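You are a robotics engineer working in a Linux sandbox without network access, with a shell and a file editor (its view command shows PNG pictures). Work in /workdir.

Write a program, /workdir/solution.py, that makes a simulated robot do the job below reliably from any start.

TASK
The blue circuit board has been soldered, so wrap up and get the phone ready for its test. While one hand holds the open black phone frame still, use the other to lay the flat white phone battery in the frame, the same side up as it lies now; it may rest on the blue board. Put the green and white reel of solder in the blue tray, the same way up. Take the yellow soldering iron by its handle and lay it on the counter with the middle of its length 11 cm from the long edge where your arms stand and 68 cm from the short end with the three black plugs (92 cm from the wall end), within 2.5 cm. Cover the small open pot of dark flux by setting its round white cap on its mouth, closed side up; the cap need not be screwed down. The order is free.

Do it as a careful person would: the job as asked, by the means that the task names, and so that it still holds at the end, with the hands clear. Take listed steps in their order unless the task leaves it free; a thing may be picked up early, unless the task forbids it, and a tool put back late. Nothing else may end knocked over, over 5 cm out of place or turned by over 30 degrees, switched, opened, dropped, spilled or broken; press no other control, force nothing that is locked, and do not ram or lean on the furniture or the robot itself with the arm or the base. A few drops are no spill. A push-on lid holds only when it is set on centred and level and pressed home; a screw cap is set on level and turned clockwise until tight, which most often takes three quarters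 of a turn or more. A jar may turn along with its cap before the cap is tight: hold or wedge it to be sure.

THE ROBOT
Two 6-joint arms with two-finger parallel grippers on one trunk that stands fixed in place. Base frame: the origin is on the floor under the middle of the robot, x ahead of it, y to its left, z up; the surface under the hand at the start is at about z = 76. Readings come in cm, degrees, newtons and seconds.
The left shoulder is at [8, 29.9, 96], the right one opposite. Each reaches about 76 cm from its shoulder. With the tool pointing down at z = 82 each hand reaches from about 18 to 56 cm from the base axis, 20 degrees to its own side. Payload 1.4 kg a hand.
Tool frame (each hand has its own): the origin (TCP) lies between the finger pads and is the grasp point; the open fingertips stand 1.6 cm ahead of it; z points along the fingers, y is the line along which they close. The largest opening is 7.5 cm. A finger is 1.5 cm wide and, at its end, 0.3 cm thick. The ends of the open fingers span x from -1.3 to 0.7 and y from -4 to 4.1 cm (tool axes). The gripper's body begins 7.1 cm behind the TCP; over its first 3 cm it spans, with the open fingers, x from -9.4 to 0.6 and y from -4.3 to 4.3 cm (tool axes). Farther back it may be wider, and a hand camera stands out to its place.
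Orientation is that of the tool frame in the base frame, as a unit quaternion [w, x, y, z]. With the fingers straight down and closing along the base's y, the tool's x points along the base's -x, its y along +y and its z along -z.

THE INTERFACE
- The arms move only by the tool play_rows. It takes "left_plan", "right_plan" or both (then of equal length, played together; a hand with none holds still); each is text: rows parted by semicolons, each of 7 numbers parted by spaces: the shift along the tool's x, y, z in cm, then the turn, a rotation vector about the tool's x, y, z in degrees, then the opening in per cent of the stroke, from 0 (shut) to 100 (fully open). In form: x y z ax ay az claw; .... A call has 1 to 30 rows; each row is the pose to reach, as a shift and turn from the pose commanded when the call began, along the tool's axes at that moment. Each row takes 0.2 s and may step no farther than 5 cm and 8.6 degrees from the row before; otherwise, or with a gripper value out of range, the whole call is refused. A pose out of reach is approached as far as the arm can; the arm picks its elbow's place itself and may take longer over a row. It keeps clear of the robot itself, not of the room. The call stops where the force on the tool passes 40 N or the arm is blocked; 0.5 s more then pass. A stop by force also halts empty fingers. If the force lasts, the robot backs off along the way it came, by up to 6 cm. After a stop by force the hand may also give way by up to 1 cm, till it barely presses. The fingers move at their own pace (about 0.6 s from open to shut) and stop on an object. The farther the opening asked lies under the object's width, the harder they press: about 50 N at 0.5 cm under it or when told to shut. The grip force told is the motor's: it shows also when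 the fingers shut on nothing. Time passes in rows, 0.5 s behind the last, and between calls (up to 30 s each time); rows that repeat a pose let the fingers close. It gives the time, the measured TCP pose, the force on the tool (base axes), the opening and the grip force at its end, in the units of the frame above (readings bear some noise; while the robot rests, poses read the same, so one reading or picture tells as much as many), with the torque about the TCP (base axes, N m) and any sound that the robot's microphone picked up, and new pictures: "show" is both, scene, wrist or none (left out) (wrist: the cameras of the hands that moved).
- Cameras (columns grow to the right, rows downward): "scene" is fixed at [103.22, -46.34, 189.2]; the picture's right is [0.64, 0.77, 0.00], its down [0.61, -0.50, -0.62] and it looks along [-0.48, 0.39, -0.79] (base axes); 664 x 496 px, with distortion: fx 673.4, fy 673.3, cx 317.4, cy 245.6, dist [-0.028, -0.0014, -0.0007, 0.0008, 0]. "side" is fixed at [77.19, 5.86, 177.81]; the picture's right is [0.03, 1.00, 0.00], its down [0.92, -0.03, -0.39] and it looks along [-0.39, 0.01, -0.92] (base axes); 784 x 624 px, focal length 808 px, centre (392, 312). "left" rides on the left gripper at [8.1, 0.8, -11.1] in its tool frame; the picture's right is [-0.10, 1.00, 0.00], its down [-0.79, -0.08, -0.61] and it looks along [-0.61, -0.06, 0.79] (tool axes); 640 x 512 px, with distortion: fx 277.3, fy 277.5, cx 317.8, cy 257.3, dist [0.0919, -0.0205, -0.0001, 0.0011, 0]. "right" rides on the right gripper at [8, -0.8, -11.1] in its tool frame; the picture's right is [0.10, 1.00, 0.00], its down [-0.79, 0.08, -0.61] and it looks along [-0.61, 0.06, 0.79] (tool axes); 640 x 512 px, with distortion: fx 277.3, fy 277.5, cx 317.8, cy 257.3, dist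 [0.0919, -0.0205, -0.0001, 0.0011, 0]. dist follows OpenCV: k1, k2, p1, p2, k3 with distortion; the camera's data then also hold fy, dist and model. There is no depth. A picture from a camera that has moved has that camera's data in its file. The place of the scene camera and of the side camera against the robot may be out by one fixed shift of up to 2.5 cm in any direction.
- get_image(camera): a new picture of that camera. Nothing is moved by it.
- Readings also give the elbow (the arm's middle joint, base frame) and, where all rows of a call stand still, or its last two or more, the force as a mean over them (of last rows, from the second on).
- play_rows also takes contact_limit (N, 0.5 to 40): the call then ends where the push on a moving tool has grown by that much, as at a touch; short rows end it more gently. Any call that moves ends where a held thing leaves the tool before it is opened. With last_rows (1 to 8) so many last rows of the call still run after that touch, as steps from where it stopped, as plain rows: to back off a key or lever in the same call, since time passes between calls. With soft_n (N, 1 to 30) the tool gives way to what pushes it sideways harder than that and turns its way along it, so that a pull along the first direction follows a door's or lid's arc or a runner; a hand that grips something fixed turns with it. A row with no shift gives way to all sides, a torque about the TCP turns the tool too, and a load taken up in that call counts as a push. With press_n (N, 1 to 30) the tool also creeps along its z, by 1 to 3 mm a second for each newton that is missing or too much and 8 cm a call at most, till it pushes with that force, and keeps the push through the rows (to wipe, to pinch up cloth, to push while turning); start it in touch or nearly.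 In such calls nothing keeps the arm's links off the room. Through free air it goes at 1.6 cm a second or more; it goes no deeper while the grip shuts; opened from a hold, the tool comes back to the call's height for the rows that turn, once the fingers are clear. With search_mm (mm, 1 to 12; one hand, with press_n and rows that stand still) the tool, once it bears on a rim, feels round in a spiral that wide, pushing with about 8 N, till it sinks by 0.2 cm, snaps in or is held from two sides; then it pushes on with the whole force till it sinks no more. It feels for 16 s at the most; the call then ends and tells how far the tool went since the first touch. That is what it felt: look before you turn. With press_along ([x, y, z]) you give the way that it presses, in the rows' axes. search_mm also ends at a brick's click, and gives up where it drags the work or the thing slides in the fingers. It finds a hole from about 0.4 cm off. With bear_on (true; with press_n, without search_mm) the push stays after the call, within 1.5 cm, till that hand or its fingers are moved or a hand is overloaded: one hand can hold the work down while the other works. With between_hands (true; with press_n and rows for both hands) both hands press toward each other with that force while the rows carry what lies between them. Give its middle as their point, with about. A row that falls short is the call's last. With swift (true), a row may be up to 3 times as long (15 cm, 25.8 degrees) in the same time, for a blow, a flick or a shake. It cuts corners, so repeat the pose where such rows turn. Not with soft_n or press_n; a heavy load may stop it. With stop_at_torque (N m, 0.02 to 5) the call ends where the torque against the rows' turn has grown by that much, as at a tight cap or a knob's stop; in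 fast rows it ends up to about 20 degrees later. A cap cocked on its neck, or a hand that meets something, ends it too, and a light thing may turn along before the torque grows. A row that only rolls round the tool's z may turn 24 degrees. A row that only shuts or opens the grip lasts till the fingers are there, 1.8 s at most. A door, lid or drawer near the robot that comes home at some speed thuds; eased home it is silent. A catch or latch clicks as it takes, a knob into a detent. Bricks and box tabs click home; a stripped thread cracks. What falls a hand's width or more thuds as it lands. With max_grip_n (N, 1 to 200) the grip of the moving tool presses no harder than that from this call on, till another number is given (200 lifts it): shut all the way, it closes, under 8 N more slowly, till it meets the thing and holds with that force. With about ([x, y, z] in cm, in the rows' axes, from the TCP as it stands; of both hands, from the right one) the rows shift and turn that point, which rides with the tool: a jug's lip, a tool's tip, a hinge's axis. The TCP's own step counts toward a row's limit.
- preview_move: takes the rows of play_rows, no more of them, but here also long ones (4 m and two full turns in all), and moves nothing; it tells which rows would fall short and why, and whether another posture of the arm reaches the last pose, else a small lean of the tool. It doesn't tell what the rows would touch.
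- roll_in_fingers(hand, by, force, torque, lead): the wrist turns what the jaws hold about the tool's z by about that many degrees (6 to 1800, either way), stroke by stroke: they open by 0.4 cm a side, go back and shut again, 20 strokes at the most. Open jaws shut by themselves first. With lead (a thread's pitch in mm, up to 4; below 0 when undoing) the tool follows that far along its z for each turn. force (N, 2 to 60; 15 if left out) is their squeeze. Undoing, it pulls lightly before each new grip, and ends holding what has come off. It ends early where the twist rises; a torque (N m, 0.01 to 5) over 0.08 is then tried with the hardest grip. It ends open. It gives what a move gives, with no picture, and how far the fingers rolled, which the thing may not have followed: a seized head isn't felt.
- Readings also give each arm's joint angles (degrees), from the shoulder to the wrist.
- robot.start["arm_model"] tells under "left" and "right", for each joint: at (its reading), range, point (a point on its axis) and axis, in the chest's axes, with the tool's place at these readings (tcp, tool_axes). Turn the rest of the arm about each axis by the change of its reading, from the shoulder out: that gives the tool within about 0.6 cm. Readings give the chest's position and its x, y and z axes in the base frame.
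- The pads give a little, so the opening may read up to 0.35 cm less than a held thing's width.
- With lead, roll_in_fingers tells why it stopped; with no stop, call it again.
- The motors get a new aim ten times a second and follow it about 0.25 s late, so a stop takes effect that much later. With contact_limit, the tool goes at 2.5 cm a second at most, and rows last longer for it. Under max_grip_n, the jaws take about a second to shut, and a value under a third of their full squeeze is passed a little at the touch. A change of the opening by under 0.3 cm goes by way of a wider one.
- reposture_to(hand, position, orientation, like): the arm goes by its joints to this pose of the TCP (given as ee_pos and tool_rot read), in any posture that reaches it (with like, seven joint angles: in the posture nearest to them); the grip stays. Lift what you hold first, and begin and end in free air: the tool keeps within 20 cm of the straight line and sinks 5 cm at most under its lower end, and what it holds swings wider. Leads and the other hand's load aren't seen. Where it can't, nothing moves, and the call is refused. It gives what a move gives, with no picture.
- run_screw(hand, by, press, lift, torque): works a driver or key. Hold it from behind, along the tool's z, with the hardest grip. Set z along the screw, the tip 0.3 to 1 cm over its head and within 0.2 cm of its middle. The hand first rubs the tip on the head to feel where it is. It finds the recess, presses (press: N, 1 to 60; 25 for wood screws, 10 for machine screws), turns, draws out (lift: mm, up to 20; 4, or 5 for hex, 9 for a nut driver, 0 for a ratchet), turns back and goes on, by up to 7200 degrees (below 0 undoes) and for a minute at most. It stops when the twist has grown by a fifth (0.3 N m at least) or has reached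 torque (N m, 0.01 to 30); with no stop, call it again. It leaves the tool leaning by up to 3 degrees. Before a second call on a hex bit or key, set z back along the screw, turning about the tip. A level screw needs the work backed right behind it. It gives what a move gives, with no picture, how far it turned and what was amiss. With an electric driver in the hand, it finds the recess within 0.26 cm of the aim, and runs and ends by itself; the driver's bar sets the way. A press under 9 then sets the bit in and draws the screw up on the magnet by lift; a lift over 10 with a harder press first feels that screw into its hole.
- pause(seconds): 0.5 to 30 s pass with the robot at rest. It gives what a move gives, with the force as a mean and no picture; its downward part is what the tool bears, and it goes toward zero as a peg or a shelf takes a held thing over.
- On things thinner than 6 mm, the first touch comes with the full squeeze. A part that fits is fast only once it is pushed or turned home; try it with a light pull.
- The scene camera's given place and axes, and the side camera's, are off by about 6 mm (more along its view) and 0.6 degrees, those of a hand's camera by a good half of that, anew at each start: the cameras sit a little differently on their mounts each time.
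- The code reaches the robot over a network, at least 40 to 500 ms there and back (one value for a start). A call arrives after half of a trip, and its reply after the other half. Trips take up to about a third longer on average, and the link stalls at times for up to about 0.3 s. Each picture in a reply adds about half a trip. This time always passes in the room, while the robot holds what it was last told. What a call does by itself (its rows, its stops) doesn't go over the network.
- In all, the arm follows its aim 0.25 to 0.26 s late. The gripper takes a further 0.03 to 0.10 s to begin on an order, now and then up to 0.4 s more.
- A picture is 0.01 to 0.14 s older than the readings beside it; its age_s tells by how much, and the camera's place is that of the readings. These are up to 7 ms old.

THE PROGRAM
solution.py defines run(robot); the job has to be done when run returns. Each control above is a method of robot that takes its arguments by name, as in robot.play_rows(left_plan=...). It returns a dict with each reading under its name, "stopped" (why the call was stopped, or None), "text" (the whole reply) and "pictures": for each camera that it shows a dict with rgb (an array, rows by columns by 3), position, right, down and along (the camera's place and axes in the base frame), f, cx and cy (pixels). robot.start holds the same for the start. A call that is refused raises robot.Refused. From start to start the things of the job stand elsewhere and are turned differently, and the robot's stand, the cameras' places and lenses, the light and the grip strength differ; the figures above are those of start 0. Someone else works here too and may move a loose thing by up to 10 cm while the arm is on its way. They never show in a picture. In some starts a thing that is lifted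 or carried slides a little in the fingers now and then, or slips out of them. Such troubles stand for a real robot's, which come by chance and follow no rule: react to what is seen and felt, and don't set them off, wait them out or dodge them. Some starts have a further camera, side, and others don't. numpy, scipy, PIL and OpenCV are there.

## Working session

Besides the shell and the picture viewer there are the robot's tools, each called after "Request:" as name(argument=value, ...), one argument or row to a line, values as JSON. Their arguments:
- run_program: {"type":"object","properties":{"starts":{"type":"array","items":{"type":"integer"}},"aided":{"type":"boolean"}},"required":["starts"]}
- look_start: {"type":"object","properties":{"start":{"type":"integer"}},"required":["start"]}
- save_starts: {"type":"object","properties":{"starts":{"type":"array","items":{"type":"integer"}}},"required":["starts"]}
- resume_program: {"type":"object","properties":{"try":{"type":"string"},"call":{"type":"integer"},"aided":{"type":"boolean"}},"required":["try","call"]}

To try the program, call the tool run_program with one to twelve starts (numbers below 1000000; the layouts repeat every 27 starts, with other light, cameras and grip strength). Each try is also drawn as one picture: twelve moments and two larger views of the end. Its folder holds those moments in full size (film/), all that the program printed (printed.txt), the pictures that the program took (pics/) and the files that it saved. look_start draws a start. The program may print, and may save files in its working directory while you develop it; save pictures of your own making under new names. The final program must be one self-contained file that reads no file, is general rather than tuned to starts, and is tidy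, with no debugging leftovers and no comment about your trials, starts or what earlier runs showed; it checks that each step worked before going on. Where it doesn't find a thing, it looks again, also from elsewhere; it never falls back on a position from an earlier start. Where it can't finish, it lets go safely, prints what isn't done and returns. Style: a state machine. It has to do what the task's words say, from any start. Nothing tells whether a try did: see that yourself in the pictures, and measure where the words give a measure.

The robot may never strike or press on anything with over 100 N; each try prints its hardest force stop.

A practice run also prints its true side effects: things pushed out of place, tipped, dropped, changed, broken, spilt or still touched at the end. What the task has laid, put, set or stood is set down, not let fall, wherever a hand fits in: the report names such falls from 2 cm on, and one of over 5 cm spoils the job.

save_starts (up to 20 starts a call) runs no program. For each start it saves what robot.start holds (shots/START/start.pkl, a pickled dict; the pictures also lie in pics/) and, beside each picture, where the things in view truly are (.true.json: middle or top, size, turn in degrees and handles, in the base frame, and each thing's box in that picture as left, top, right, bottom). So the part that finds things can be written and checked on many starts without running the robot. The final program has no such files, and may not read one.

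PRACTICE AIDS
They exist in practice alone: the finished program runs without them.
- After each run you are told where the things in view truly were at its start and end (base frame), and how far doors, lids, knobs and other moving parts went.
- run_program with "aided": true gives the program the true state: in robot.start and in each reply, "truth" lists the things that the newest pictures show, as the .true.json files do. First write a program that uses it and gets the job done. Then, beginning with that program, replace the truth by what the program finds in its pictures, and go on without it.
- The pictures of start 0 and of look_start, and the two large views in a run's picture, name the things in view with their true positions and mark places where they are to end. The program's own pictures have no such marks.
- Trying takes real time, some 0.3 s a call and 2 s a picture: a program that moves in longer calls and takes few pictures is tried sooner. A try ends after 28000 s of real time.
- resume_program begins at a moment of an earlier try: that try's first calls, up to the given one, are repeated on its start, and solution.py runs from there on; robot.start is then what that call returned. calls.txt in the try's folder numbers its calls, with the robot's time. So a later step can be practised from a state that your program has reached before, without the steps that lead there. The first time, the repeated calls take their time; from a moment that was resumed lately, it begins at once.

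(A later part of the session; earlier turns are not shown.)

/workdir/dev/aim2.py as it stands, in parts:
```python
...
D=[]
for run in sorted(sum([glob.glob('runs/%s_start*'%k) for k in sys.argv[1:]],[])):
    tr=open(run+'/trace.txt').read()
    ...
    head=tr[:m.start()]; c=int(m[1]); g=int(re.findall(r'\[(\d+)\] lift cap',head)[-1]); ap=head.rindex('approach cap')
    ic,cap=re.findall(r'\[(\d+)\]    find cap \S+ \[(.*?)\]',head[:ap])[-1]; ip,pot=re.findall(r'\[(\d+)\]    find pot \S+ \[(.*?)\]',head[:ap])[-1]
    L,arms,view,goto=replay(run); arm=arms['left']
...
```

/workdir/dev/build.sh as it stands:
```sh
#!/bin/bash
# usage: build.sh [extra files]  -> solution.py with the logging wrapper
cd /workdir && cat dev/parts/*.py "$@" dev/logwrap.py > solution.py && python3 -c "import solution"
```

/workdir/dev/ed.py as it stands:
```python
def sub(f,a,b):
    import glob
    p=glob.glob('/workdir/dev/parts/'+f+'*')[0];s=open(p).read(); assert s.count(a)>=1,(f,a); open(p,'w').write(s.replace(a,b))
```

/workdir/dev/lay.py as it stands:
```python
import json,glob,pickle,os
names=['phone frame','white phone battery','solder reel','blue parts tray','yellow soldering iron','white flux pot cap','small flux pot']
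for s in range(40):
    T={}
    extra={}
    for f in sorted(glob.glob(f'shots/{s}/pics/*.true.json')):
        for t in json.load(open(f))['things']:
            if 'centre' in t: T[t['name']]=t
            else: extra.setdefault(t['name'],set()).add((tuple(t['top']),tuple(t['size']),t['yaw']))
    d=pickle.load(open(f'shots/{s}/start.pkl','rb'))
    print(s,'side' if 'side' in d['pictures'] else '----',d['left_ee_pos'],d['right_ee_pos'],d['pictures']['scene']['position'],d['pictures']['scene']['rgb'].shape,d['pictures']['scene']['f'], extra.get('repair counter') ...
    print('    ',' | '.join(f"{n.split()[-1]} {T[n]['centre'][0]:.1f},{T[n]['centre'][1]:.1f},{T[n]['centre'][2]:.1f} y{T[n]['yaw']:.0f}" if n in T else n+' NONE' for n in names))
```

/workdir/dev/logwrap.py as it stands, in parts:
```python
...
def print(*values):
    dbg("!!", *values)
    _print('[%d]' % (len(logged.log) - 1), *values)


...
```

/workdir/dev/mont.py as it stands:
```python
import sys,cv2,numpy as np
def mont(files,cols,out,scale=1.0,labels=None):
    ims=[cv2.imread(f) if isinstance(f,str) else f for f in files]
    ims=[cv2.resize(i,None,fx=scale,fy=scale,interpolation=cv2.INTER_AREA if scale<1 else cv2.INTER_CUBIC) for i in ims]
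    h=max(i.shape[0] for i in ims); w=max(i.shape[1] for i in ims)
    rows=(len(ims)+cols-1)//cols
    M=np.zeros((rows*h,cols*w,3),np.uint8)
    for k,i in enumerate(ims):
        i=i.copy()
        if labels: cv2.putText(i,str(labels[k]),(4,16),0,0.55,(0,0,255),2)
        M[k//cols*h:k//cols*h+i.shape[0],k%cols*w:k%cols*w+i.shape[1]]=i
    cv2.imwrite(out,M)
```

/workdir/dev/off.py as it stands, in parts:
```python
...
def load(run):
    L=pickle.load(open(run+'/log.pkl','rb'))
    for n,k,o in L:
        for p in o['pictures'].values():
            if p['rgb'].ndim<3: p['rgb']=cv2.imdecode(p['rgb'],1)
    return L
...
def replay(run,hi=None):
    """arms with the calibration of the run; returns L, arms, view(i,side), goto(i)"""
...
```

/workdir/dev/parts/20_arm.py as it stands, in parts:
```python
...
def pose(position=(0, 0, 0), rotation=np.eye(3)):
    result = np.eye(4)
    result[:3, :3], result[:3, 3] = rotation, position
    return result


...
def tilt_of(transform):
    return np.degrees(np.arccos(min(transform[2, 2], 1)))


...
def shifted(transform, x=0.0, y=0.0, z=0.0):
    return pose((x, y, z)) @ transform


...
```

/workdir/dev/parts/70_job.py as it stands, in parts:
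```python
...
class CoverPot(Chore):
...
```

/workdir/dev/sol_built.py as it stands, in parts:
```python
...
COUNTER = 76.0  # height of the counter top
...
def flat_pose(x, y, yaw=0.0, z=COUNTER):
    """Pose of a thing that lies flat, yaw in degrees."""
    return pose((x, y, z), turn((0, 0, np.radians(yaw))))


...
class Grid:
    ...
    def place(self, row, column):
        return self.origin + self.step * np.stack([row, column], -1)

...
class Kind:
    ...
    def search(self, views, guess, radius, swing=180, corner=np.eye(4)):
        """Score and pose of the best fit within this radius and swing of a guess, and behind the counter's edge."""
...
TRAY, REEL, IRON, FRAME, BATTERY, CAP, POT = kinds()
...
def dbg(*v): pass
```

```bash
cd /workdir && python3 - <<'EOF'
import sys; sys.path.insert(0,'dev')
from ed import sub
sub('70','''        dbg("   ground", kind.name, sight * (COUNTER + 0.05 - place[2, 3]) / sight[2], tilt_of(place))  # DBG
        return shifted(place, *sight * (COUNTER + 0.05 - place[2, 3]) / sight[2])
''','''        dbg("   ground", kind.name, sight * (COUNTER - place[2, 3]) / sight[2], tilt_of(place))  # DBG
        return shifted(place, *sight * (COUNTER - place[2, 3]) / sight[2])
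''')
sub('70','''self.seat @ pose((0, 0.18, 0)), z=POT.height - CoverPot.SEAT + 0.35)''','''self.seat @ pose((0.1, 0.18, 0)), z=POT.height - CoverPot.SEAT + 0.45)''')
EOF
sed -n 60,75p dev/parts/20_arm.py; dev/build.sh && echo built; grep -n "tilt_of(place) > 5" dev/parts/70_job.py; python3 dev/lay.py 2>/dev/null | head -40
```

```text
def levelled(transform):
    return flat_pose(*transform[:2, 3], yaw_of(transform), transform[2, 3])


def tool_pose(position, yaw=0.0, lean=0.0, roll=0.0):
    """Fingers down, then swung sideways by roll, forward by lean and round the vertical by yaw."""
    yaw, lean, roll = np.radians([yaw, lean, roll])
    return pose(position, turn((0, 0, yaw)) @ turn((0, -lean, 0)) @ turn((roll, 0, 0)) @ np.diag([-1.0, 1, -1]))


def shifted(transform, x=0.0, y=0.0, z=0.0):
    return pose((x, y, z)) @ transform


def difference(start, end):
built
204:        if place is None or abs(place[2, 3] - COUNTER) > 0.6 or tilt_of(place) > 5:
226:        self.chore, self.cost, self.place = chore, np.inf, place if tilt_of(place) > 5 else levelled(place)
0 side [31.28, 28.4, 101.71] [39.7, -29.77, 88.46] [103.22 -46.34 189.2 ] (496, 664, 3) 673.4 {((54.0, 23.0, 76.0), (54.0, 24.0), -90.0)}
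     frame 49.5,18.5,76.3 y-92 | battery 45.3,33.0,76.3 y71 | reel 52.3,-28.6,77.5 y61 | tray 45.5,-12.0,76.8 y-90 | iron 58.3,10.1,77.1 y121 | cap 44.8,44.0,76.5 y-90 | pot 55.6,32.9,78.3 y-78
1 side [31.25, 23.93, 101.76] [26.84, -5.47, 101.82] [111.72 -20.34 138.16] (496, 664, 3) 625.2 {((49.0, 18.0, 76.0), (54.0, 24.0), -90.0)}
     frame 44.5,13.5,76.3 y-92 | battery 41.9,27.9,76.3 y-134 | reel 44.5,-34.3,77.5 y-101 | tray 40.5,-17.0,76.8 y-90 | iron 53.3,5.1,77.1 y121 | cap 39.8,39.0,76.5 y-90 | pot 53.7,31.0,78.3 y-82
2 side [31.78, 23.52, 101.75] [26.26, -7.08, 101.75] [ 99.13  -4.87 168.78] (496, 664, 3) 618.0 {((54.0, 18.0, 76.0), (54.0, 24.0), -90.0)}
     frame 49.5,13.5,76.3 y-92 | battery 47.5,26.1,76.3 y16 | reel 46.7,-42.7,77.5 y-72 | tray 45.5,-17.0,76.8 y-90 | iron 58.3,5.1,77.1 y121 | cap 44.8,39.0,76.5 y-90 | pot 57.2,28.1,78.3 y16
3 side [28.43, 17.66, 101.68] [26.78, -6.02, 101.72] [ 98.24  54.36 147.01] (496, 664, 3) 648.5 {((59.0, 18.0, 76.0), (54.0, 24.0), -90.0)}
     frame 54.5,13.5,76.3 y-92 | battery 52.2,26.9,76.3 y-153 | reel 50.0,-31.0,77.5 y-39 | tray 50.5,-17.0,76.8 y-90 | iron 63.3,5.1,77.1 y121 | cap 49.8,39.0,76.5 y-90 | pot 61.3,30.6,78.3 y-13
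4 side [31.9, 23.33, 101.77] [39.91, -30.18, 88.46] [ 96.79 -43.97 153.74] (496, 664, 3) 519.0 {((59.0, 23.0, 76.0), (54.0, 24.0), -90.0)}
     frame 54.5,18.5,76.3 y-92 | battery 50.1,31.8,76.3 y-9 | reel 52.3,-34.1,77.5 y-119 | tray 50.5,-12.0,76.8 y-90 | iron 63.3,10.1,77.1 y121 | cap 49.8,44.0,76.5 y-90 | pot 60.5,33.5,78.3 y-1
5 side [30.51, 28.62, 101.76] [26.7, -5.34, 101.76] [112.83  -2.08 145.83] (496, 664, 3) 617.5 {((54.0, 23.0, 76.0), (54.0, 24.0), -90.0)}
     frame 49.5,18.5,76.3 y-92 | battery 45.3,33.1,76.3 y168 | reel 51.7,-26.3,77.5 y-91 | tray 45.5,-12.0,76.8 y-90 | iron 58.3,10.1,77.1 y121 | cap 44.8,44.0,76.5 y-90 | pot 50.6,35.4,78.3 y-8
6 side [28.82, 16.53, 101.76] [25.78, -9.19, 101.78] [ 90.41 -32.35 165.31] (496, 664, 3) 533.5 {((49.0, 18.0, 76.0), (54.0, 24.0), -90.0)}
     frame 44.5,13.5,76.3 y-92 | battery 43.4,27.0,76.3 y-10 | reel 46.2,-42.9,77.5 y107 | tray 40.5,-17.0,76.8 y-90 | iron 53.3,5.1,77.1 y121 | cap 39.8,39.0,76.5 y-90 | pot 54.3,30.8,78.3 y-11
7 side [30.84, 24.46, 101.71] [26.68, -5.38, 101.81] [ 79.51 -36.97 156.91] (496, 664, 3) 501.8 {((54.0, 23.0, 76.0), (54.0, 24.0), -90.0)}
     frame 49.5,18.4,76.3 y-92 | battery 47.4,27.9,76.6 y169 | reel 49.1,-25.1,77.5 y83 | tray 45.5,-12.0,76.8 y-90 | iron 58.3,10.1,77.1 y121 | cap 44.8,44.0,76.5 y-90 | pot 55.1,37.0,78.3 y73
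8 side [30.22, 25.48, 101.73] [26.82, -5.23, 101.75] [118.37  33.45 148.75] (496, 664, 3) 588.8 {((59.0, 23.0, 76.0), (54.0, 24.0), -90.0)}
     frame 54.5,18.5,76.3 y-92 | battery 49.9,31.1,76.5 y7 | reel 56.8,-39.0,77.5 y167 | tray 50.5,-12.0,76.8 y-90 | iron 63.3,10.1,77.1 y121 | cap 49.8,44.0,76.5 y-90 | pot 61.0,35.2,78.3 y84
9 side [28.49, 17.25, 101.78] [25.74, -9.25, 101.81] [114.9   -5.5  145.65] (496, 664, 3) 614.5 {((54.0, 18.0, 76.0), (54.0, 24.0), -90.0)}
     frame 49.5,13.5,76.3 y-92 | battery 44.6,26.5,76.5 y61 | reel 50.4,-34.0,77.5 y7 | tray 45.5,-17.0,76.8 y-90 | iron 58.3,5.1,77.1 y121 | cap 44.8,39.0,76.5 y-90 | pot 58.4,31.6,78.3 y-102
10 side [27.9, 18.03, 101.75] [25.42, -9.75, 101.75] [123.67 -23.65 145.83] (496, 664, 3) 592.1 {((59.0, 18.0, 76.0), (54.0, 24.0), -90.0)}
     frame 54.5,13.5,76.3 y-92 | battery 50.2,27.2,76.5 y53 | reel 58.3,-43.2,77.5 y-157 | tray 50.5,-17.0,76.8 y-90 | iron 63.3,5.1,77.1 y121 | cap 49.8,39.0,76.5 y-90 | pot 63.6,28.8,78.3 y115
11 side [31.58, 23.24, 101.9] [26.84, -5.15, 101.82] [117.71 -36.98 146.93] (496, 664, 3) 641.0 {((59.0, 18.0, 76.0), (54.0, 24.0), -90.0)}
     frame 54.5,13.5,76.3 y-92 | battery 52.1,28.0,76.3 y-166 | reel 59.9,-42.1,77.5 y33 | tray 50.5,-17.0,76.8 y-90 | iron 63.3,5.1,77.1 y121 | cap 49.8,39.0,76.5 y-90 | pot 61.6,28.2,78.3 y33
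12 side [27.98, 18.0, 101.77] [26.15, -8.05, 101.73] [ 81.4  -63.97 143.16] (496, 664, 3) 487.7 {((59.0, 18.0, 76.0), (54.0, 24.0), -90.0)}
     frame 54.5,13.5,76.3 y-92 | battery 51.2,28.0,76.3 y29 | reel 51.1,-34.5,77.5 y-146 | tray 50.5,-17.0,76.8 y-90 | iron 63.3,5.1,77.1 y121 | cap 49.8,39.0,76.5 y-90 | pot 62.2,29.6,78.3 y43
13 side [28.44, 17.5, 101.73] [26.75, -5.01, 101.74] [114.1    9.42 146.14] (496, 664, 3) 626.1 {((54.0, 18.0, 76.0), (54.0, 24.0), -90.0)}
     frame 49.5,13.5,76.3 y-92 | battery 45.6,29.7,76.3 y-26 | reel 54.0,-30.6,77.5 y-179 | tray 45.5,-17.0,76.8 y-90 | iron 58.3,5.1,77.1 y121 | cap 44.8,39.0,76.5 y-90 | pot 58.7,30.4,78.3 y-83
14 side [29.98, 14.49, 101.81] [26.04, -8.5, 101.7] [ 70.52  51.04 169.9 ] (496, 664, 3) 518.1 {((59.0, 18.0, 76.0), (54.0, 24.0), -90.0)}
     frame 54.5,13.5,76.3 y-92 | battery 51.5,27.8,76.3 y100 | reel 60.0,-42.7,77.5 y-84 | tray 53.2,-24.7,76.8 y-175 | iron 63.3,5.1,77.1 y121 | cap 49.8,39.0,76.5 y-90 | pot 62.2,31.5,78.3 y-24
15 side [32.02, 23.3, 101.71] [25.87, -8.89, 101.74] [110.46 -25.69 145.21] (496, 664, 3) 608.3 {((54.0, 18.0, 76.0), (54.0, 24.0), -90.0)}
     frame 49.5,13.5,76.3 y-92 | battery 44.6,26.9,76.5 y-73 | reel 45.8,-34.9,77.5 y5 | tray 45.5,-17.0,76.8 y-90 | iron 58.3,5.1,77.1 y121 | cap 44.8,39.0,76.5 y-90 | pot 59.6,30.6,78.3 y148
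16 side [29.11, 15.99, 101.78] [25.73, -9.12, 101.78] [ 81.38 -47.91 167.97] (496, 664, 3) 487.8 {((54.0, 18.0, 76.0), (54.0, 24.0), -90.0)}
     frame 49.5,13.5,76.3 y-92 | battery 47.4,26.7,76.3 y175 | reel 43.9,-45.0,77.5 y-34 | tray 45.5,-17.0,76.8 y-90 | iron 58.3,5.1,77.1 y121 | cap 44.8,39.0,76.5 y-90 | pot 57.5,30.7,78.3 y46
17 side [28.67, 27.32, 101.69] [26.75, -4.95, 101.8] [ 93.41 -24.75 161.35] (496, 664, 3) 541.9 {((54.0, 23.0, 76.0), (54.0, 24.0), -90.0)}
     frame 49.5,18.5,76.3 y-92 | battery 45.2,32.6,76.3 y-149 | reel 49.2,-29.8,77.5 y-54 | tray 45.5,-12.0,76.8 y-90 | iron 58.3,10.1,77.1 y121 | cap 44.8,44.0,76.5 y-90 | pot 59.7,36.4,78.3 y-64
18 side [29.81, 15.12, 101.74] [26.59, -5.79, 101.77] [108.27  -1.66 165.53] (496, 664, 3) 605.6 {((59.0, 18.0, 76.0), (54.0, 24.0), -90.0)}
     frame 54.5,13.5,76.3 y-92 | battery 49.1,26.6,76.3 y85 | reel 51.2,-43.0,77.5 y-22 | tray 50.5,-17.0,76.8 y-90 | iron 63.3,5.1,77.1 y121 | cap 49.8,39.0,76.5 y-90 | pot 60.4,27.6,78.3 y177
19 side [31.76, 23.05, 101.72] [39.69, -29.74, 88.48] [ 89.12 -39.37 152.25] (496, 664, 3) 541.5 {((49.0, 23.0, 76.0), (54.0, 24.0), -90.0)}
     frame 44.5,18.5,76.3 y-92 | battery 41.5,32.2,76.3 y-17 | reel 42.6,-30.7,77.5 y58 | tray 40.5,-12.0,76.8 y-90 | iron 53.3,10.1,77.1 y121 | cap 39.8,44.0,76.5 y-90 | pot 53.5,35.2,78.3 y86
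```

Request:
run_program(
  starts=[37,1017,200,120,41,35,30,64],
  aided=true,
)

```text
start 37: the program ran to its end; ended at 394 s after 244 calls; force stops 0; side effects: none; picture: runs/041_start37/film.png
truly, at the start (base frame, cm): phone frame middle [54.5, 13.5, 76.3], turned -92.0 degrees; white phone battery middle [50.2, 27.2, 76.5], turned 53.0 degrees; solder reel middle [58.3, -43.2, 77.5], turned -157.0 degrees; blue parts tray top [50.5, -17.0, 76.3], turned -90.0 degrees; yellow soldering iron middle [63.3, 5.1, 77.1], turned 121.0 degrees; repair counter top [59.0, 18.0, 76.0], turned -90.0 degrees; white flux pot cap middle [49.8, 39.0, 76.5], turned -90.0 degrees; small flux pot middle [63.6, 28.8, 78.3], turned 115.0 degrees; blue parts tray middle [50.5, -17.0, 76.8], turned -90.0 degrees; blue circuit board middle [55.1, 14.9, 76.4], turned -94.0 degrees; yellow cord middle [51.9, 34.0, 76.7]; tiny port board middle [59.3, 16.3, 76.1], turned -90.0 degrees; metal shield plate middle [60.2, -12.5, 76.5], turned -128.0 degrees; black speaker module middle [63.5, 21.8, 76.2], turned -77.0 degrees; green precision screwdriver middle [58.0, 38.2, 76.6], turned -25.0 degrees; glass screen guard middle [61.7, -12.0, 76.1], turned -151.0 degrees
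truly, at the end (base frame, cm): phone frame middle [54.9, 13.9, 76.3], turned -90.0 degrees; white phone battery middle [54.8, 15.3, 76.7], turned -95.0 degrees; solder reel middle [50.6, -15.5, 77.9], turned -156.0 degrees; blue parts tray top [50.5, -17.0, 76.3], turned -90.0 degrees; yellow soldering iron middle [56.4, -4.0, 77.1], turned -174.0 degrees; repair counter top [59.0, 18.0, 76.0], turned -90.0 degrees; white flux pot cap middle [63.6, 28.6, 80.7], turned -99.0 degrees; small flux pot middle [63.6, 28.6, 78.3], turned 116.0 degrees; yellow cord middle [52.5, 34.7, 76.7]; green precision screwdriver middle [58.0, 38.2, 76.6], turned -25.0 degrees; blue parts tray middle [50.5, -17.0, 76.8], turned -90.0 degrees; burnt flux crumb middle [58.2, 28.2, 76.1], turned -90.0 degrees; cream cord middle [56.6, 47.5, 77.4]; black usb plug middle [50.9, 54.2, 76.3], turned 116.0 degrees; long black lead middle [60.5, 42.5, 76.8]; grey adapter middle [61.8, 46.6, 78.8], turned -106.0 degrees
truly, parts that move: warmer key slides from 0 (shut) to 2 (open) mm: -0 at the start, -0 to -0 on the way, -0 at the end; top steel drawer slides from 0 (shut) to 465 (open) mm: 0 at the start, 0 to 0 on the way, 0 at the end

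start 1017: the program ran to its end; ended at 411 s after 253 calls; force stops 0; side effects: none; picture: runs/041_start1017/film.png
truly, at the start (base frame, cm): phone frame middle [54.5, 13.5, 76.3], turned -92.0 degrees; white phone battery middle [49.1, 26.6, 76.3], turned 85.0 degrees; solder reel middle [51.2, -43.0, 77.5], turned -22.0 degrees; blue parts tray top [50.5, -17.0, 76.3], turned -90.0 degrees; yellow soldering iron middle [63.3, 5.1, 77.1], turned 121.0 degrees; repair counter top [59.0, 18.0, 76.0], turned -90.0 degrees; white flux pot cap middle [49.8, 39.0, 76.5], turned -90.0 degrees; small flux pot middle [60.4, 27.6, 78.3], turned 177.0 degrees; blue circuit board middle [55.1, 14.9, 76.4], turned -94.0 degrees; blue parts tray middle [50.5, -17.0, 76.8], turned -90.0 degrees; yellow cord middle [51.9, 34.0, 76.7]; tiny port board middle [59.3, 16.3, 76.1], turned -90.0 degrees; metal shield plate middle [60.2, -12.5, 76.5], turned -128.0 degrees; black speaker module middle [63.5, 21.8, 76.2], turned -77.0 degrees; glass screen guard middle [61.7, -12.0, 76.1], turned -151.0 degrees; black back cover middle [62.4, -12.1, 76.3], turned -128.0 degrees
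truly, at the end (base frame, cm): phone frame middle [54.8, 13.7, 76.3], turned -91.0 degrees; white phone battery middle [54.8, 15.1, 76.7], turned 88.0 degrees; solder reel middle [50.9, -18.1, 77.9], turned -1.0 degrees; blue parts tray top [50.5, -17.0, 76.3], turned -90.0 degrees; yellow soldering iron middle [55.9, -3.8, 77.1], turned -172.0 degrees; repair counter top [59.0, 18.0, 76.0], turned -90.0 degrees; white flux pot cap middle [60.4, 27.5, 80.7], turned -102.0 degrees; small flux pot middle [60.4, 27.5, 78.3], turned 176.0 degrees; yellow cord middle [52.4, 34.7, 76.7]; green precision screwdriver middle [58.0, 38.2, 76.6], turned -25.0 degrees; blue parts tray middle [50.5, -17.0, 76.8], turned -90.0 degrees; burnt flux crumb middle [58.2, 28.2, 76.1], turned -90.0 degrees; cream cord middle [56.6, 47.5, 77.4]; black usb plug middle [50.9, 54.2, 76.3], turned 116.0 degrees; long black lead middle [60.5, 42.5, 76.8]; blue circuit board middle [55.3, 15.2, 76.4], turned -94.0 degrees
truly, parts that move: warmer key slides from 0 (shut) to 2 (open) mm: -0 at the start, -0 to -0 on the way, -0 at the end; top steel drawer slides from 0 (shut) to 465 (open) mm: 0 at the start, 0 to 0 on the way, 0 at the end

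start 200: the program ran to its end; ended at 397 s after 252 calls; force stops 0; side effects: none; picture: runs/041_start200/film.png
truly, at the start (base frame, cm): phone frame middle [54.5, 13.5, 76.3], turned -92.0 degrees; white phone battery middle [52.1, 28.0, 76.3], turned -166.0 degrees; solder reel middle [59.9, -42.1, 77.5], turned 33.0 degrees; blue parts tray top [50.5, -17.0, 76.3], turned -90.0 degrees; yellow soldering iron middle [63.3, 5.1, 77.1], turned 121.0 degrees; repair counter top [59.0, 18.0, 76.0], turned -90.0 degrees; white flux pot cap middle [49.8, 39.0, 76.5], turned -90.0 degrees; small flux pot middle [61.6, 28.2, 78.3], turned 33.0 degrees; blue parts tray middle [50.5, -17.0, 76.8], turned -90.0 degrees; blue circuit board middle [55.1, 14.9, 76.4], turned -94.0 degrees; yellow cord middle [51.9, 34.0, 76.7]; tiny port board middle [59.3, 16.3, 76.1], turned -90.0 degrees; metal shield plate middle [60.2, -12.5, 76.5], turned -128.0 degrees; black speaker module middle [63.5, 21.8, 76.2], turned -77.0 degrees; glass screen guard middle [61.7, -12.0, 76.1], turned -151.0 degrees; black back cover middle [62.4, -12.1, 76.3], turned -128.0 degrees
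truly, at the end (base frame, cm): phone frame middle [54.3, 13.8, 76.3], turned -87.0 degrees; white phone battery middle [54.2, 14.6, 76.7], turned 90.0 degrees; solder reel middle [51.5, -17.8, 77.9], turned 34.0 degrees; blue parts tray top [50.5, -17.0, 76.3], turned -90.0 degrees; yellow soldering iron middle [56.2, -4.3, 77.1], turned -176.0 degrees; repair counter top [59.0, 18.0, 76.0], turned -90.0 degrees; white flux pot cap middle [61.5, 27.8, 80.7], turned -89.0 degrees; small flux pot middle [61.5, 27.8, 78.3], turned 32.0 degrees; yellow cord middle [52.5, 34.6, 76.7]; blue parts tray middle [50.5, -17.0, 76.8], turned -90.0 degrees; green precision screwdriver middle [58.0, 38.2, 76.6], turned -25.0 degrees; burnt flux crumb middle [58.2, 28.2, 76.1], turned -90.0 degrees; cream cord middle [56.6, 47.5, 77.4]; black usb plug middle [50.9, 54.2, 76.3], turned 116.0 degrees; long black lead middle [60.5, 42.5, 76.8]; blue circuit board middle [55.0, 15.2, 76.4], turned -91.0 degrees
truly, parts that move: warmer key slides from 0 (shut) to 2 (open) mm: -0 at the start, -0 to -0 on the way, -0 at the end; top steel drawer slides from 0 (shut) to 465 (open) mm: 0 at the start, 0 to 0 on the way, 0 at the end

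start 120: the program ran to its end; ended at 395 s after 254 calls; force stops 0; side effects: none; picture: runs/041_start120/film.png
truly, at the start (base frame, cm): phone frame middle [54.5, 13.5, 76.3], turned -92.0 degrees; white phone battery middle [51.2, 28.0, 76.3], turned 29.0 degrees; solder reel middle [51.1, -34.5, 77.5], turned -146.0 degrees; blue parts tray top [50.5, -17.0, 76.3], turned -90.0 degrees; yellow soldering iron middle [63.3, 5.1, 77.1], turned 121.0 degrees; repair counter top [59.0, 18.0, 76.0], turned -90.0 degrees; white flux pot cap middle [49.8, 39.0, 76.5], turned -90.0 degrees; small flux pot middle [62.2, 29.6, 78.3], turned 43.0 degrees; yellow cord middle [51.9, 34.0, 76.7]; blue circuit board middle [55.1, 14.9, 76.4], turned -94.0 degrees; blue parts tray middle [50.5, -17.0, 76.8], turned -90.0 degrees; tiny port board middle [59.3, 16.4, 76.1], turned -90.0 degrees; green precision screwdriver middle [58.0, 38.2, 76.6], turned -25.0 degrees; black speaker module middle [63.5, 21.8, 76.2], turned -77.0 degrees; green charging board middle [65.2, 23.7, 76.1], turned -58.0 degrees; cream cord middle [56.6, 47.5, 77.4]
truly, at the end (base frame, cm): phone frame middle [54.5, 14.0, 76.3], turned -89.0 degrees; white phone battery middle [54.6, 15.1, 76.7], turned -89.0 degrees; solder reel middle [50.1, -15.7, 77.9], turned -145.0 degrees; blue parts tray top [50.5, -17.0, 76.3], turned -90.0 degrees; yellow soldering iron middle [56.7, -4.1, 77.1], turned -170.0 degrees; repair counter top [59.0, 18.0, 76.0], turned -90.0 degrees; white flux pot cap middle [62.1, 29.1, 80.7], turned -91.0 degrees; small flux pot middle [62.1, 29.1, 78.3], turned 43.0 degrees; yellow cord middle [52.6, 34.8, 76.7]; green precision screwdriver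 middle [58.0, 38.2, 76.6], turned -25.0 degrees; burnt flux crumb middle [58.2, 28.2, 76.1], turned -90.0 degrees; blue parts tray middle [50.5, -17.0, 76.8], turned -90.0 degrees; cream cord middle [56.6, 47.5, 77.4]; long black lead middle [60.5, 42.5, 76.8]; black usb plug middle [50.9, 54.2, 76.3], turned 116.0 degrees; grey adapter middle [61.8, 46.6, 78.8], turned -106.0 degrees
truly, parts that move: warmer key slides from 0 (shut) to 2 (open) mm: -0 at the start, -0 to -0 on the way, -0 at the end

start 41: the program ran to its end; ended at 441 s after 252 calls; force stops 0; side effects: none; picture: runs/041_start41/film.png
truly, at the start (base frame, cm): phone frame middle [54.5, 13.5, 76.3], turned -92.0 degrees; white phone battery middle [51.5, 27.8, 76.3], turned 100.0 degrees; solder reel middle [60.0, -42.7, 77.5], turned -84.0 degrees; blue parts tray top [53.2, -24.7, 76.3], turned -175.0 degrees; yellow soldering iron middle [63.3, 5.1, 77.1], turned 121.0 degrees; repair counter top [59.0, 18.0, 76.0], turned -90.0 degrees; white flux pot cap middle [49.8, 39.0, 76.5], turned -90.0 degrees; small flux pot middle [62.2, 31.5, 78.3], turned -24.0 degrees; blue circuit board middle [55.1, 14.9, 76.4], turned -94.0 degrees; yellow cord middle [51.9, 34.0, 76.7]; tiny port board middle [59.3, 16.3, 76.1], turned -90.0 degrees; blue parts tray middle [53.2, -24.7, 76.8], turned -175.0 degrees; metal shield plate middle [60.2, -12.5, 76.5], turned -128.0 degrees; green precision screwdriver middle [58.0, 38.2, 76.6], turned -25.0 degrees; black speaker module middle [63.5, 21.8, 76.2], turned -77.0 degrees; glass screen guard middle [61.7, -12.0, 76.1], turned -151.0 degrees
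truly, at the end (base frame, cm): phone frame middle [54.8, 13.7, 76.3], turned -91.0 degrees; white phone battery middle [54.8, 15.1, 76.7], turned 89.0 degrees; solder reel middle [52.4, -24.6, 77.9], turned -85.0 degrees; blue parts tray top [53.2, -24.7, 76.3], turned -175.0 degrees; yellow soldering iron middle [56.4, -4.2, 77.1], turned -167.0 degrees; repair counter top [59.0, 18.0, 76.0], turned -90.0 degrees; white flux pot cap middle [62.1, 31.1, 80.7], turned -69.0 degrees; small flux pot middle [62.1, 31.1, 78.3], turned -23.0 degrees; yellow cord middle [52.6, 34.9, 76.7]; blue parts tray middle [53.2, -24.7, 76.8], turned -175.0 degrees; green precision screwdriver middle [58.0, 38.2, 76.6], turned -25.0 degrees; burnt flux crumb middle [58.2, 28.2, 76.1], turned -90.0 degrees; cream cord middle [56.6, 47.5, 77.4]; long black lead middle [60.5, 42.5, 76.8]; black usb plug middle [50.9, 54.2, 76.3], turned 116.0 degrees; grey adapter middle [61.8, 46.6, 78.8], turned -106.0 degrees
truly, parts that move: warmer key slides from 0 (shut) to 2 (open) mm: -0 at the start, -0 to -0 on the way, -0 at the end; top steel drawer slides from 0 (shut) to 465 (open) mm: 0 at the start, 0 to 0 on the way, 0 at the end

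start 35: the program ran to its end; ended at 473 s after 263 calls; force stops 0; side effects: none; picture: runs/041_start35/film.png
truly, at the start (base frame, cm): phone frame middle [54.5, 18.5, 76.3], turned -92.0 degrees; white phone battery middle [49.8, 31.1, 76.5], turned 7.0 degrees; solder reel middle [56.8, -39.0, 77.5], turned 167.0 degrees; blue parts tray top [50.5, -12.0, 76.3], turned -90.0 degrees; yellow soldering iron middle [63.3, 10.1, 77.1], turned 121.0 degrees; repair counter top [59.0, 23.0, 76.0], turned -90.0 degrees; white flux pot cap middle [49.8, 44.0, 76.5], turned -90.0 degrees; small flux pot middle [61.0, 35.2, 78.3], turned 84.0 degrees; blue parts tray middle [50.5, -12.0, 76.8], turned -90.0 degrees; warmer key middle [68.7, -30.2, 81.6], slid to -0.0 (shut 0.0, open 0.2); steel pry rod middle [65.8, -20.5, 76.3], turned -108.0 degrees; metal shield plate middle [60.2, -7.5, 76.5], turned -128.0 degrees; blue bench cloth middle [55.8, -56.2, 76.1], its own corners [[47.4, -48.4, 76.1], [48.1, -64.1, 76.2], [63.8, -63.8, 76.1], [63.1, -48.1, 76.2]], 100% lying open; screen warmer middle [71.2, -39.5, 79.3], turned -90.0 degrees; glass screen guard middle [61.7, -7.0, 76.1], turned -151.0 degrees; blue circuit board middle [55.1, 19.9, 76.4], turned -94.0 degrees
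truly, at the end (base frame, cm): phone frame middle [54.6, 18.7, 76.3], turned -91.0 degrees; white phone battery middle [54.7, 19.7, 76.7], turned -91.0 degrees; solder reel middle [50.7, -10.2, 77.9], turned -174.0 degrees; blue parts tray top [50.5, -12.0, 76.3], turned -90.0 degrees; yellow soldering iron middle [56.3, 1.2, 77.1], turned -171.0 degrees; repair counter top [59.0, 23.0, 76.0], turned -90.0 degrees; white flux pot cap middle [60.8, 34.9, 80.7], turned -93.0 degrees; small flux pot middle [60.8, 34.9, 78.3], turned 84.0 degrees; yellow cord middle [52.5, 39.8, 76.7]; burnt flux crumb middle [58.2, 33.2, 76.1], turned -90.0 degrees; blue circuit board middle [55.1, 20.1, 76.4], turned -93.0 degrees; green precision screwdriver middle [58.0, 43.2, 76.6], turned -25.0 degrees; tiny port board middle [59.3, 21.4, 76.1], turned -90.0 degrees; cream cord middle [56.6, 52.5, 77.4]; blue parts tray middle [50.5, -12.0, 76.8], turned -90.0 degrees; long black lead middle [60.5, 47.5, 76.8]
truly, parts that move: warmer key slides from 0 (shut) to 2 (open) mm: -0 at the start, -0 to -0 on the way, -0 at the end; top steel drawer slides from 0 (shut) to 465 (open) mm: 0 at the start, 0 to 0 on the way, 0 at the end

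start 30: the program ran to its end; ended at 400 s after 252 calls; force stops 0; side effects: none; picture: runs/041_start30/film.png
truly, at the start (base frame, cm): phone frame middle [54.5, 13.5, 76.3], turned -92.0 degrees; white phone battery middle [52.2, 26.9, 76.3], turned -153.0 degrees; solder reel middle [50.0, -31.0, 77.5], turned -39.0 degrees; blue parts tray top [50.5, -17.0, 76.3], turned -90.0 degrees; yellow soldering iron middle [63.3, 5.1, 77.1], turned 121.0 degrees; repair counter top [59.0, 18.0, 76.0], turned -90.0 degrees; white flux pot cap middle [49.8, 39.0, 76.5], turned -90.0 degrees; small flux pot middle [61.3, 30.6, 78.3], turned -13.0 degrees; blue parts tray middle [50.5, -17.0, 76.8], turned -90.0 degrees; blue circuit board middle [55.1, 14.9, 76.4], turned -94.0 degrees; yellow cord middle [51.9, 34.0, 76.7]; tiny port board middle [59.3, 16.3, 76.1], turned -90.0 degrees; metal shield plate middle [60.2, -12.5, 76.5], turned -128.0 degrees; green precision screwdriver middle [58.0, 38.2, 76.6], turned -25.0 degrees; black speaker module middle [63.5, 21.8, 76.2], turned -77.0 degrees; glass screen guard middle [61.7, -12.0, 76.1], turned -151.0 degrees
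truly, at the end (base frame, cm): phone frame middle [54.6, 14.0, 76.3], turned -89.0 degrees; white phone battery middle [54.8, 14.9, 76.7], turned 89.0 degrees; solder reel middle [50.1, -17.9, 77.9], turned -39.0 degrees; blue parts tray top [50.5, -17.0, 76.3], turned -90.0 degrees; yellow soldering iron middle [56.6, -4.2, 77.1], turned -174.0 degrees; repair counter top [59.0, 18.0, 76.0], turned -90.0 degrees; white flux pot cap middle [61.4, 30.3, 80.7], turned -74.0 degrees; small flux pot middle [61.4, 30.3, 78.3], turned -13.0 degrees; yellow cord middle [52.5, 34.6, 76.7]; green precision screwdriver middle [58.0, 38.2, 76.6], turned -25.0 degrees; burnt flux crumb middle [58.2, 28.2, 76.1], turned -90.0 degrees; blue parts tray middle [50.5, -17.0, 76.8], turned -90.0 degrees; cream cord middle [56.6, 47.5, 77.4]; black usb plug middle [50.9, 54.2, 76.3], turned 116.0 degrees; long black lead middle [60.5, 42.5, 76.8]; blue circuit board middle [55.6, 15.4, 76.4], turned -91.0 degrees
truly, parts that move: warmer key slides from 0 (shut) to 2 (open) mm: -0 at the start, -0 to -0 on the way, -0 at the end

start 64: the program ran to its end; ended at 471 s after 250 calls; force stops 0; side effects: none; picture: runs/041_start64/film.png
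truly, at the start (base frame, cm): phone frame middle [54.5, 13.5, 76.3], turned -92.0 degrees; white phone battery middle [50.2, 27.2, 76.5], turned 53.0 degrees; solder reel middle [58.3, -43.2, 77.5], turned -157.0 degrees; blue parts tray top [50.5, -17.0, 76.3], turned -90.0 degrees; yellow soldering iron middle [63.3, 5.1, 77.1], turned 121.0 degrees; repair counter top [59.0, 18.0, 76.0], turned -90.0 degrees; white flux pot cap middle [49.8, 39.0, 76.5], turned -90.0 degrees; small flux pot middle [63.6, 28.8, 78.3], turned 115.0 degrees; blue parts tray middle [50.5, -17.0, 76.8], turned -90.0 degrees; blue circuit board middle [55.1, 14.9, 76.4], turned -94.0 degrees; yellow cord middle [51.9, 34.0, 76.7]; tiny port board middle [59.3, 16.3, 76.1], turned -90.0 degrees; metal shield plate middle [60.2, -12.5, 76.5], turned -128.0 degrees; green precision screwdriver middle [58.0, 38.2, 76.6], turned -25.0 degrees; black speaker module middle [63.5, 21.8, 76.2], turned -77.0 degrees; glass screen guard middle [61.7, -12.0, 76.1], turned -151.0 degrees
truly, at the end (base frame, cm): phone frame middle [54.7, 13.7, 76.3], turned -91.0 degrees; white phone battery middle [54.8, 15.1, 76.7], turned -93.0 degrees; solder reel middle [50.5, -15.5, 77.9], turned -155.0 degrees; blue parts tray top [50.5, -17.0, 76.3], turned -90.0 degrees; yellow soldering iron middle [56.3, -4.2, 77.1], turned -169.0 degrees; repair counter top [59.0, 18.0, 76.0], turned -90.0 degrees; white flux pot cap middle [63.4, 28.3, 80.7], turned -91.0 degrees; small flux pot middle [63.4, 28.3, 78.3], turned 114.0 degrees; yellow cord middle [52.4, 34.8, 76.7]; green precision screwdriver middle [58.0, 38.2, 76.6], turned -25.0 degrees; blue parts tray middle [50.5, -17.0, 76.8], turned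 -90.0 degrees; burnt flux crumb middle [58.2, 28.2, 76.1], turned -90.0 degrees; cream cord middle [56.6, 47.5, 77.4]; black usb plug middle [50.9, 54.2, 76.3], turned 116.0 degrees; long black lead middle [60.5, 42.5, 76.8]; grey adapter middle [61.8, 46.6, 78.8], turned -106.0 degrees
truly, parts that move: warmer key slides from 0 (shut) to 2 (open) mm: -0 at the start, -0 to -0 on the way, -0 at the end; top steel drawer slides from 0 (shut) to 465 (open) mm: 0 at the start, 0 to 0 on the way, 0 at the end
```

```bash
cd /workdir && ls runs | tail -9 && mkdir -p dev/bak/b20 && cp dev/parts/*.py dev/bak/b20/ && for r in runs/041_start*; do echo == $r; cat $r/printed.txt | head -5; grep -h "ground" $r/trace.txt | cut -c1-100; awk '/cover cap/{f=1} f{print} /locate cap/{if(f)exit}' $r/trace.txt | grep -v rise | cut -c1-100 | tail -9; grep -h "find lid\|face_cap" $r/trace.txt | cut -c1-110; done; python3 dev/aim.py 041 | tail -16 | head -3
```

```text
040_start38
041_start1017
041_start120
041_start200
041_start30
041_start35
041_start37
041_start41
041_start64
== runs/041_start1017
[187]    ground pot [ 0.16 -0.02 -0.17] 0.00
[191]    ground cap [ 0.02  0.   -0.04] 1.70
[219]       lower [-0.12 -0.08  0.21] lag 0.00 ang 0.39
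[220]       lower [ 0.08 -0.06  0.23] lag 0.32 ang 0.47
[220]    height 0.23 [-0.56  0.15 -0.98]
[221] nudge cap
[223]       lower [0.14 0.1  0.52] lag 0.00 ang 0.45
[224]       lower [-0.06  0.07  0.31] lag 0.00 ang 0.08
[225]       lower [-0.07  0.05  0.07] lag 0.00 ang 0.12
[225]    nudge [ 0.04 -0.47 -0.1 ]
[232] locate cap
[236]    find lid 0.90 [61.02 26.87 80.33] 1.13 [0.02 0.01]
[236]    find lid 0.90 [61.02 26.87 80.33] 1.12 [0.02 0.01]
== runs/041_start120
[185]    ground pot [ 0.31 -0.02 -0.32] 0.00
[189]    ground cap [ 0.06  0.   -0.14] 3.83
[220]       lower [-0.05 -0.09  0.35] lag 0.00 ang 0.10
[221]       lower [-0.07 -0.01  0.13] lag 0.00 ang 0.20
[222]       lower [-0.14 -0.14 -0.39] lag 0.00 ang 0.38
[222]    height -0.39 [-0.08  0.   -0.54]
[223] nudge cap
[225]       lower [-0.08  0.38  0.14] lag 0.00 ang 0.40
[226]       lower [ 0.11 -0.01 -0.09] lag 0.00 ang 0.25
[226]    nudge [-0.06 -0.48  0.14]
[233] locate cap
[237]    find lid 0.76 [60.56 28.85 80.46] 2.60 [ 0.03 -0.03]
[237]    find lid 0.74 [60.62 28.83 80.4 ] 1.54 [ 0.02 -0.01]
== runs/041_start200
[187]    ground pot [ 0.16 -0.01 -0.13] 0.00
[191]    ground cap [ 0.03  0.   -0.05] 3.96
[218]       lower [ 0.02 -0.1   0.48] lag 0.00 ang 0.18
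[219]       lower [-0.12 -0.21  0.15] lag 0.00 ang 0.37
[220]       lower [-0.03 -0.18 -0.2 ] lag 0.00 ang 0.42
[220]    height -0.20 [-0.32 -0.   -0.62]
[221] nudge cap
[223]       lower [0.07 0.51 0.43] lag 0.21 ang 0.32
[224]       lower [-0.09 -0.13 -0.1 ] lag 0.00 ang 0.45
[224]    nudge [ 0.11 -0.65  0.06]
[231] locate cap
[235]    find lid 0.88 [63.72 26.85 80.52] 1.35 [ 0.01 -0.02]
[235]    find lid 0.88 [63.72 26.85 80.52] 1.22 [ 0.01 -0.02]
== runs/041_start30
[187]    ground pot [ 0.21 -0.01 -0.21] 0.00
[191]    ground cap [ 0.04  0.   -0.08] 3.36
[218]       lower [0.17 0.01 0.51] lag 0.27 ang 0.19
[219]       lower [ 0.03 -0.01  0.25] lag 0.00 ang 0.10
[220]       lower [ 0.04  0.01 -0.02] lag 0.00 ang 0.19
[220]    height -0.02 [-0.39  0.19 -0.8 ]
[221] nudge cap
[223]       lower [-0.2   0.17  0.32] lag 0.00 ang 0.42
[224]       lower [-0.08 -0.07 -0.02] lag 0.00 ang 0.53
[224]    nudge [ 0.09 -0.56 -0.02]
[231] locate cap
[235]    find lid 0.79 [61.67 30.95 80.4 ] 1.09 [ 0.02 -0.01]
[235]    find lid 0.79 [61.67 30.95 80.4 ] 1.16 [ 0.02 -0.01]
== runs/041_start35
[194]    ground pot [ 0.27  0.02 -0.27] 0.00
[198]    ground cap [ 0.12  0.04 -0.25] 3.88
[229]       lower [-0.   -0.08  0.44] lag 0.00 ang 0.18
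[230]       lower [ 0.01 -0.05  0.17] lag 0.00 ang 0.13
[231]       lower [ 0.   -0.04 -0.14] lag 0.00 ang 0.18
[231]    height -0.14 [-0.29  0.14 -0.7 ]
[232] nudge cap
[234]       lower [0.03 0.53 0.53] lag 0.33 ang 0.36
[235]       lower [-0.04 -0.1  -0.03] lag 0.00 ang 0.38
[235]    nudge [ 0.05 -0.6   0.01]
[242] locate cap
[246]    find lid 0.79 [60.54 35.7  80.41] 2.07 [ 0.04 -0.  ]
[246]    find lid 0.70 [60.57 35.69 80.39] 2.98 [0.05 0.02]
== runs/041_start37
[180]    ground pot [ 0.18 -0.01 -0.16] 0.00
[184]    ground cap [ 0.14  0.02 -0.29] 3.41
[210]       lower [ 0.04 -0.11  0.55] lag 0.00 ang 0.18
[211]       lower [-0.03 -0.12  0.26] lag 0.00 ang 0.34
[212]       lower [-0.06 -0.09 -0.15] lag 0.00 ang 0.19
[212]    height -0.15 [-0.29  0.09 -0.7 ]
[213] nudge cap
[215]       lower [-0.1   0.38  0.45] lag 0.24 ang 0.18
[216]       lower [-0.17 -0.09 -0.08] lag 0.00 ang 0.34
[216]    nudge [ 0.18 -0.59 -0.03]
[223] locate cap
[227]    find lid 0.93 [64.02 28.   80.57] 1.50 [ 0.02 -0.01]
[227]    find lid 0.92 [64.01 27.99 80.57] 1.66 [ 0.03 -0.  ]
== runs/041_start41
[187]    ground pot [ 0.16 -0.   -0.17] 0.00
[191]    ground cap [-0.01 -0.    0.02] 2.71
[219]       lower [-0.09 -0.14 -0.03] lag 0.00 ang 0.22
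[219]    height -0.03 [-0.28  0.02 -0.84]
[220] nudge cap
[222]       lower [-0.17  0.51  0.45] lag 0.28 ang 0.35
[223]       lower [ 0.16 -0.03  0.47] lag 0.60 ang 0.50
[224]       lower [ 0.18 -0.    0.17] lag 0.00 ang 0.38
[225]       lower [ 0.21 -0.01  0.05] lag 0.18 ang 0.64
[225]    nudge [-0.21 -0.48  0.06]
[231] locate cap
[235]    find lid 0.87 [61.44 31.23 80.51] 1.31 [ 0.01 -0.02]
[235]    find lid 0.88 [61.44 31.23 80.51] 1.38 [ 0.02 -0.02]
== runs/041_start64
[186]    ground pot [ 0.14 -0.01 -0.13] 0.00
[190]    ground cap [ 0.06  0.01 -0.12] 3.21
[217]       lower [-0.11 -0.14  0.1 ] lag 0.00 ang 0.35
[218]       lower [-0.01 -0.16 -0.16] lag 0.00 ang 0.16
[218]    height -0.16 [-0.35  0.03 -0.65]
[219] nudge cap
[221]       lower [0.14 0.45 0.54] lag 0.30 ang 0.37
[222]       lower [ 0.07 -0.15  0.24] lag 0.00 ang 0.19
[223]       lower [ 0.07 -0.09 -0.06] lag 0.00 ang 0.31
[223]    nudge [-0.04 -0.57  0.1 ]
[229] locate cap
[233]    find lid 0.88 [63.94 27.71 80.36] 0.91 [ 0.01 -0.01]
[233]    find lid 0.88 [63.94 27.72 80.36] 0.92 [ 0.01 -0.01]
8
errx      mean 0.12 sd 0.13  corr errx 1.00 errz -0.60
errz      mean -0.17 sd 0.08  corr errx -0.60 errz 1.00
numpy/lib/_function_base_impl.py:3065: RuntimeWarning: invalid value encountered in divide
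  c /= stddev[:, None]
numpy/lib/_function_base_impl.py:3066: RuntimeWarning: invalid value encountered in divide
  c /= stddev[None, :]
```

```bash
cd /workdir && cat > dev/aim4.py <<'EOF'
import sys; sys.path.insert(0,'dev')
from off import *
for run in sorted(sum([glob.glob('runs/%s_start*'%k) for k in sys.argv[1:]],[])):
    tr=open(run+'/trace.txt').read()
    m=re.search(r'\[(\d+)\] cover cap(.*?)\[(\d+)\]    height (\S+)',tr,re.S)
    if not m: continue
    L=pickle.load(open(run+'/log.pkl','rb')); c=int(m[3])
    def T(i,n):
        x=[t['centre'] for t in L[i][2].get('truth',[]) if t['name']==n]
        return np.array(x[0]) if x else np.full(3,np.nan)
    print(run[5:].ljust(14),'h',m[4],*[(T(i,'white flux pot cap')-T(i,'small flux pot')-(0,0,2.825)) for i in (c,c+1,c+2)])
EOF
python3 dev/aim4.py 040 041
cat > dev/tl.py <<'EOF'
import sys; sys.path.insert(0,'dev')
from off import *
cv2.setNumThreads(1)
vec=lambda s:np.array([float(v) for v in s.split()])
out=[]
for run in sorted(sum([glob.glob('runs/%s_start*'%k) for k in sys.argv[1:]],[])):
    try: tr=open(run+'/trace.txt').read()
    except: continue
    m=re.search(r'\[(\d+)\] approach cap',tr)
    if not m: continue
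    ic,cap=re.findall(r'\[(\d+)\]    find cap \S+ \[(.*?)\]',tr[:m.start()])[-1]
    try:
        L,arms,view,goto=replay(run)
        pics=[i for i,(n,k,o) in enumerate(L) if 'left' in o['pictures']]
        i=int(ic)
        vs=[view(j,'left') for j in sorted({[p for p in pics if p<=i][-1], [p for p in pics if p<=i and L[p+1][1].get('show')!='wrist' and p<i][-1]})]
        s,p=CAP.search(vs,flat_pose(*vec(cap)[:2]),1)
        out.append(tilt_of(p)); print(run[5:],round(tilt_of(p),1),p[:2,2],flush=True)
    except Exception as e: print(run,e)
print(np.sort(out).round(1).tolist())
EOF
ls -d runs/02[0-5]* runs/01[6-9]* | wc -l; timeout 500 python3 dev/tl.py '02[0-5]' 040 041 | tail -12
```

```text
040_start1017  h 0.15 [-0.2   0.1   0.38] [-0.3   0.2  -0.12] [-0.3   0.2  -0.12]
040_start120   h 0.08 [-0.2   0.1   0.28] [-0.3   0.1  -0.12] [-0.3   0.1  -0.12]
040_start200   h 0.20 [-0.3   0.1   0.08] [-0.3   0.1  -0.22] [-0.3   0.1  -0.22]
040_start32    h 0.09 [-0.1   0.1   0.17] [ 0.    0.   -0.42] [ 0.    0.   -0.42]
040_start37    h 0.28 [0.4  0.   0.08] [ 5.3  -0.6  -4.03] [ 5.3  -0.6  -4.03]
040_start38    h 0.23 [-0.1   0.    0.08] [ 0.    0.   -0.42] [ 0.    0.   -0.42]
041_start1017  h 0.23 [0.2  0.1  0.58] [ 0.2   0.   -0.12] [ 0.2   0.   -0.12]
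041_start120   h -0.39 [ 0.    0.   -0.03] [ 0.    0.   -0.42] [ 0.    0.   -0.42]
041_start200   h -0.20 [ 0.   -0.1   0.17] [ 0.    0.   -0.42] [ 0.    0.   -0.42]
041_start30    h -0.02 [0.   0.1  0.38] [ 0.    0.   -0.42] [ 0.    0.   -0.42]
041_start35    h -0.14 [-0.1   0.1   0.17] [ 0.    0.   -0.42] [ 0.    0.   -0.42]
041_start37    h -0.15 [0.2  0.1  0.28] [ 0.4   0.2  -0.22] [ 0.4   0.2  -0.22]
041_start41    h -0.03 [-0.1   0.    0.28] [ 0.    0.   -0.42] [ 0.    0.   -0.42]
041_start64    h -0.16 [0.   0.   0.17] [ 0.    0.   -0.42] [ 0.    0.   -0.42]
49
040_start32 3.4 [0.06 0.01]
040_start37 3.6 [0.06 0.01]
040_start38 1.0 [ 0.   -0.02]
041_start1017 1.6 [0.03 0.01]
041_start120 3.9 [ 0.07 -0.  ]
041_start200 3.8 [ 0.06 -0.02]
041_start30 3.4 [0.06 0.01]
041_start35 4.0 [0.07 0.01]
041_start37 3.4 [0.06 0.  ]
041_start41 2.7 [0.05 0.  ]
041_start64 3.2 [0.06 0.  ]
[1.0, 1.0, 1.6, 1.9, 2.0, 2.1, 2.3, 2.4, 2.5, 2.6, 2.7, 2.9, 2.9, 3.1, 3.1, 3.2, 3.3, 3.4, 3.4, 3.4, 3.4, 3.4, 3.6, 3.6, 3.6, 3.7, 3.7, 3.8, 3.8, 3.9, 4.0, 4.1, 4.1, 4.2, 4.2, 4.2, 4.2, 4.4]
```

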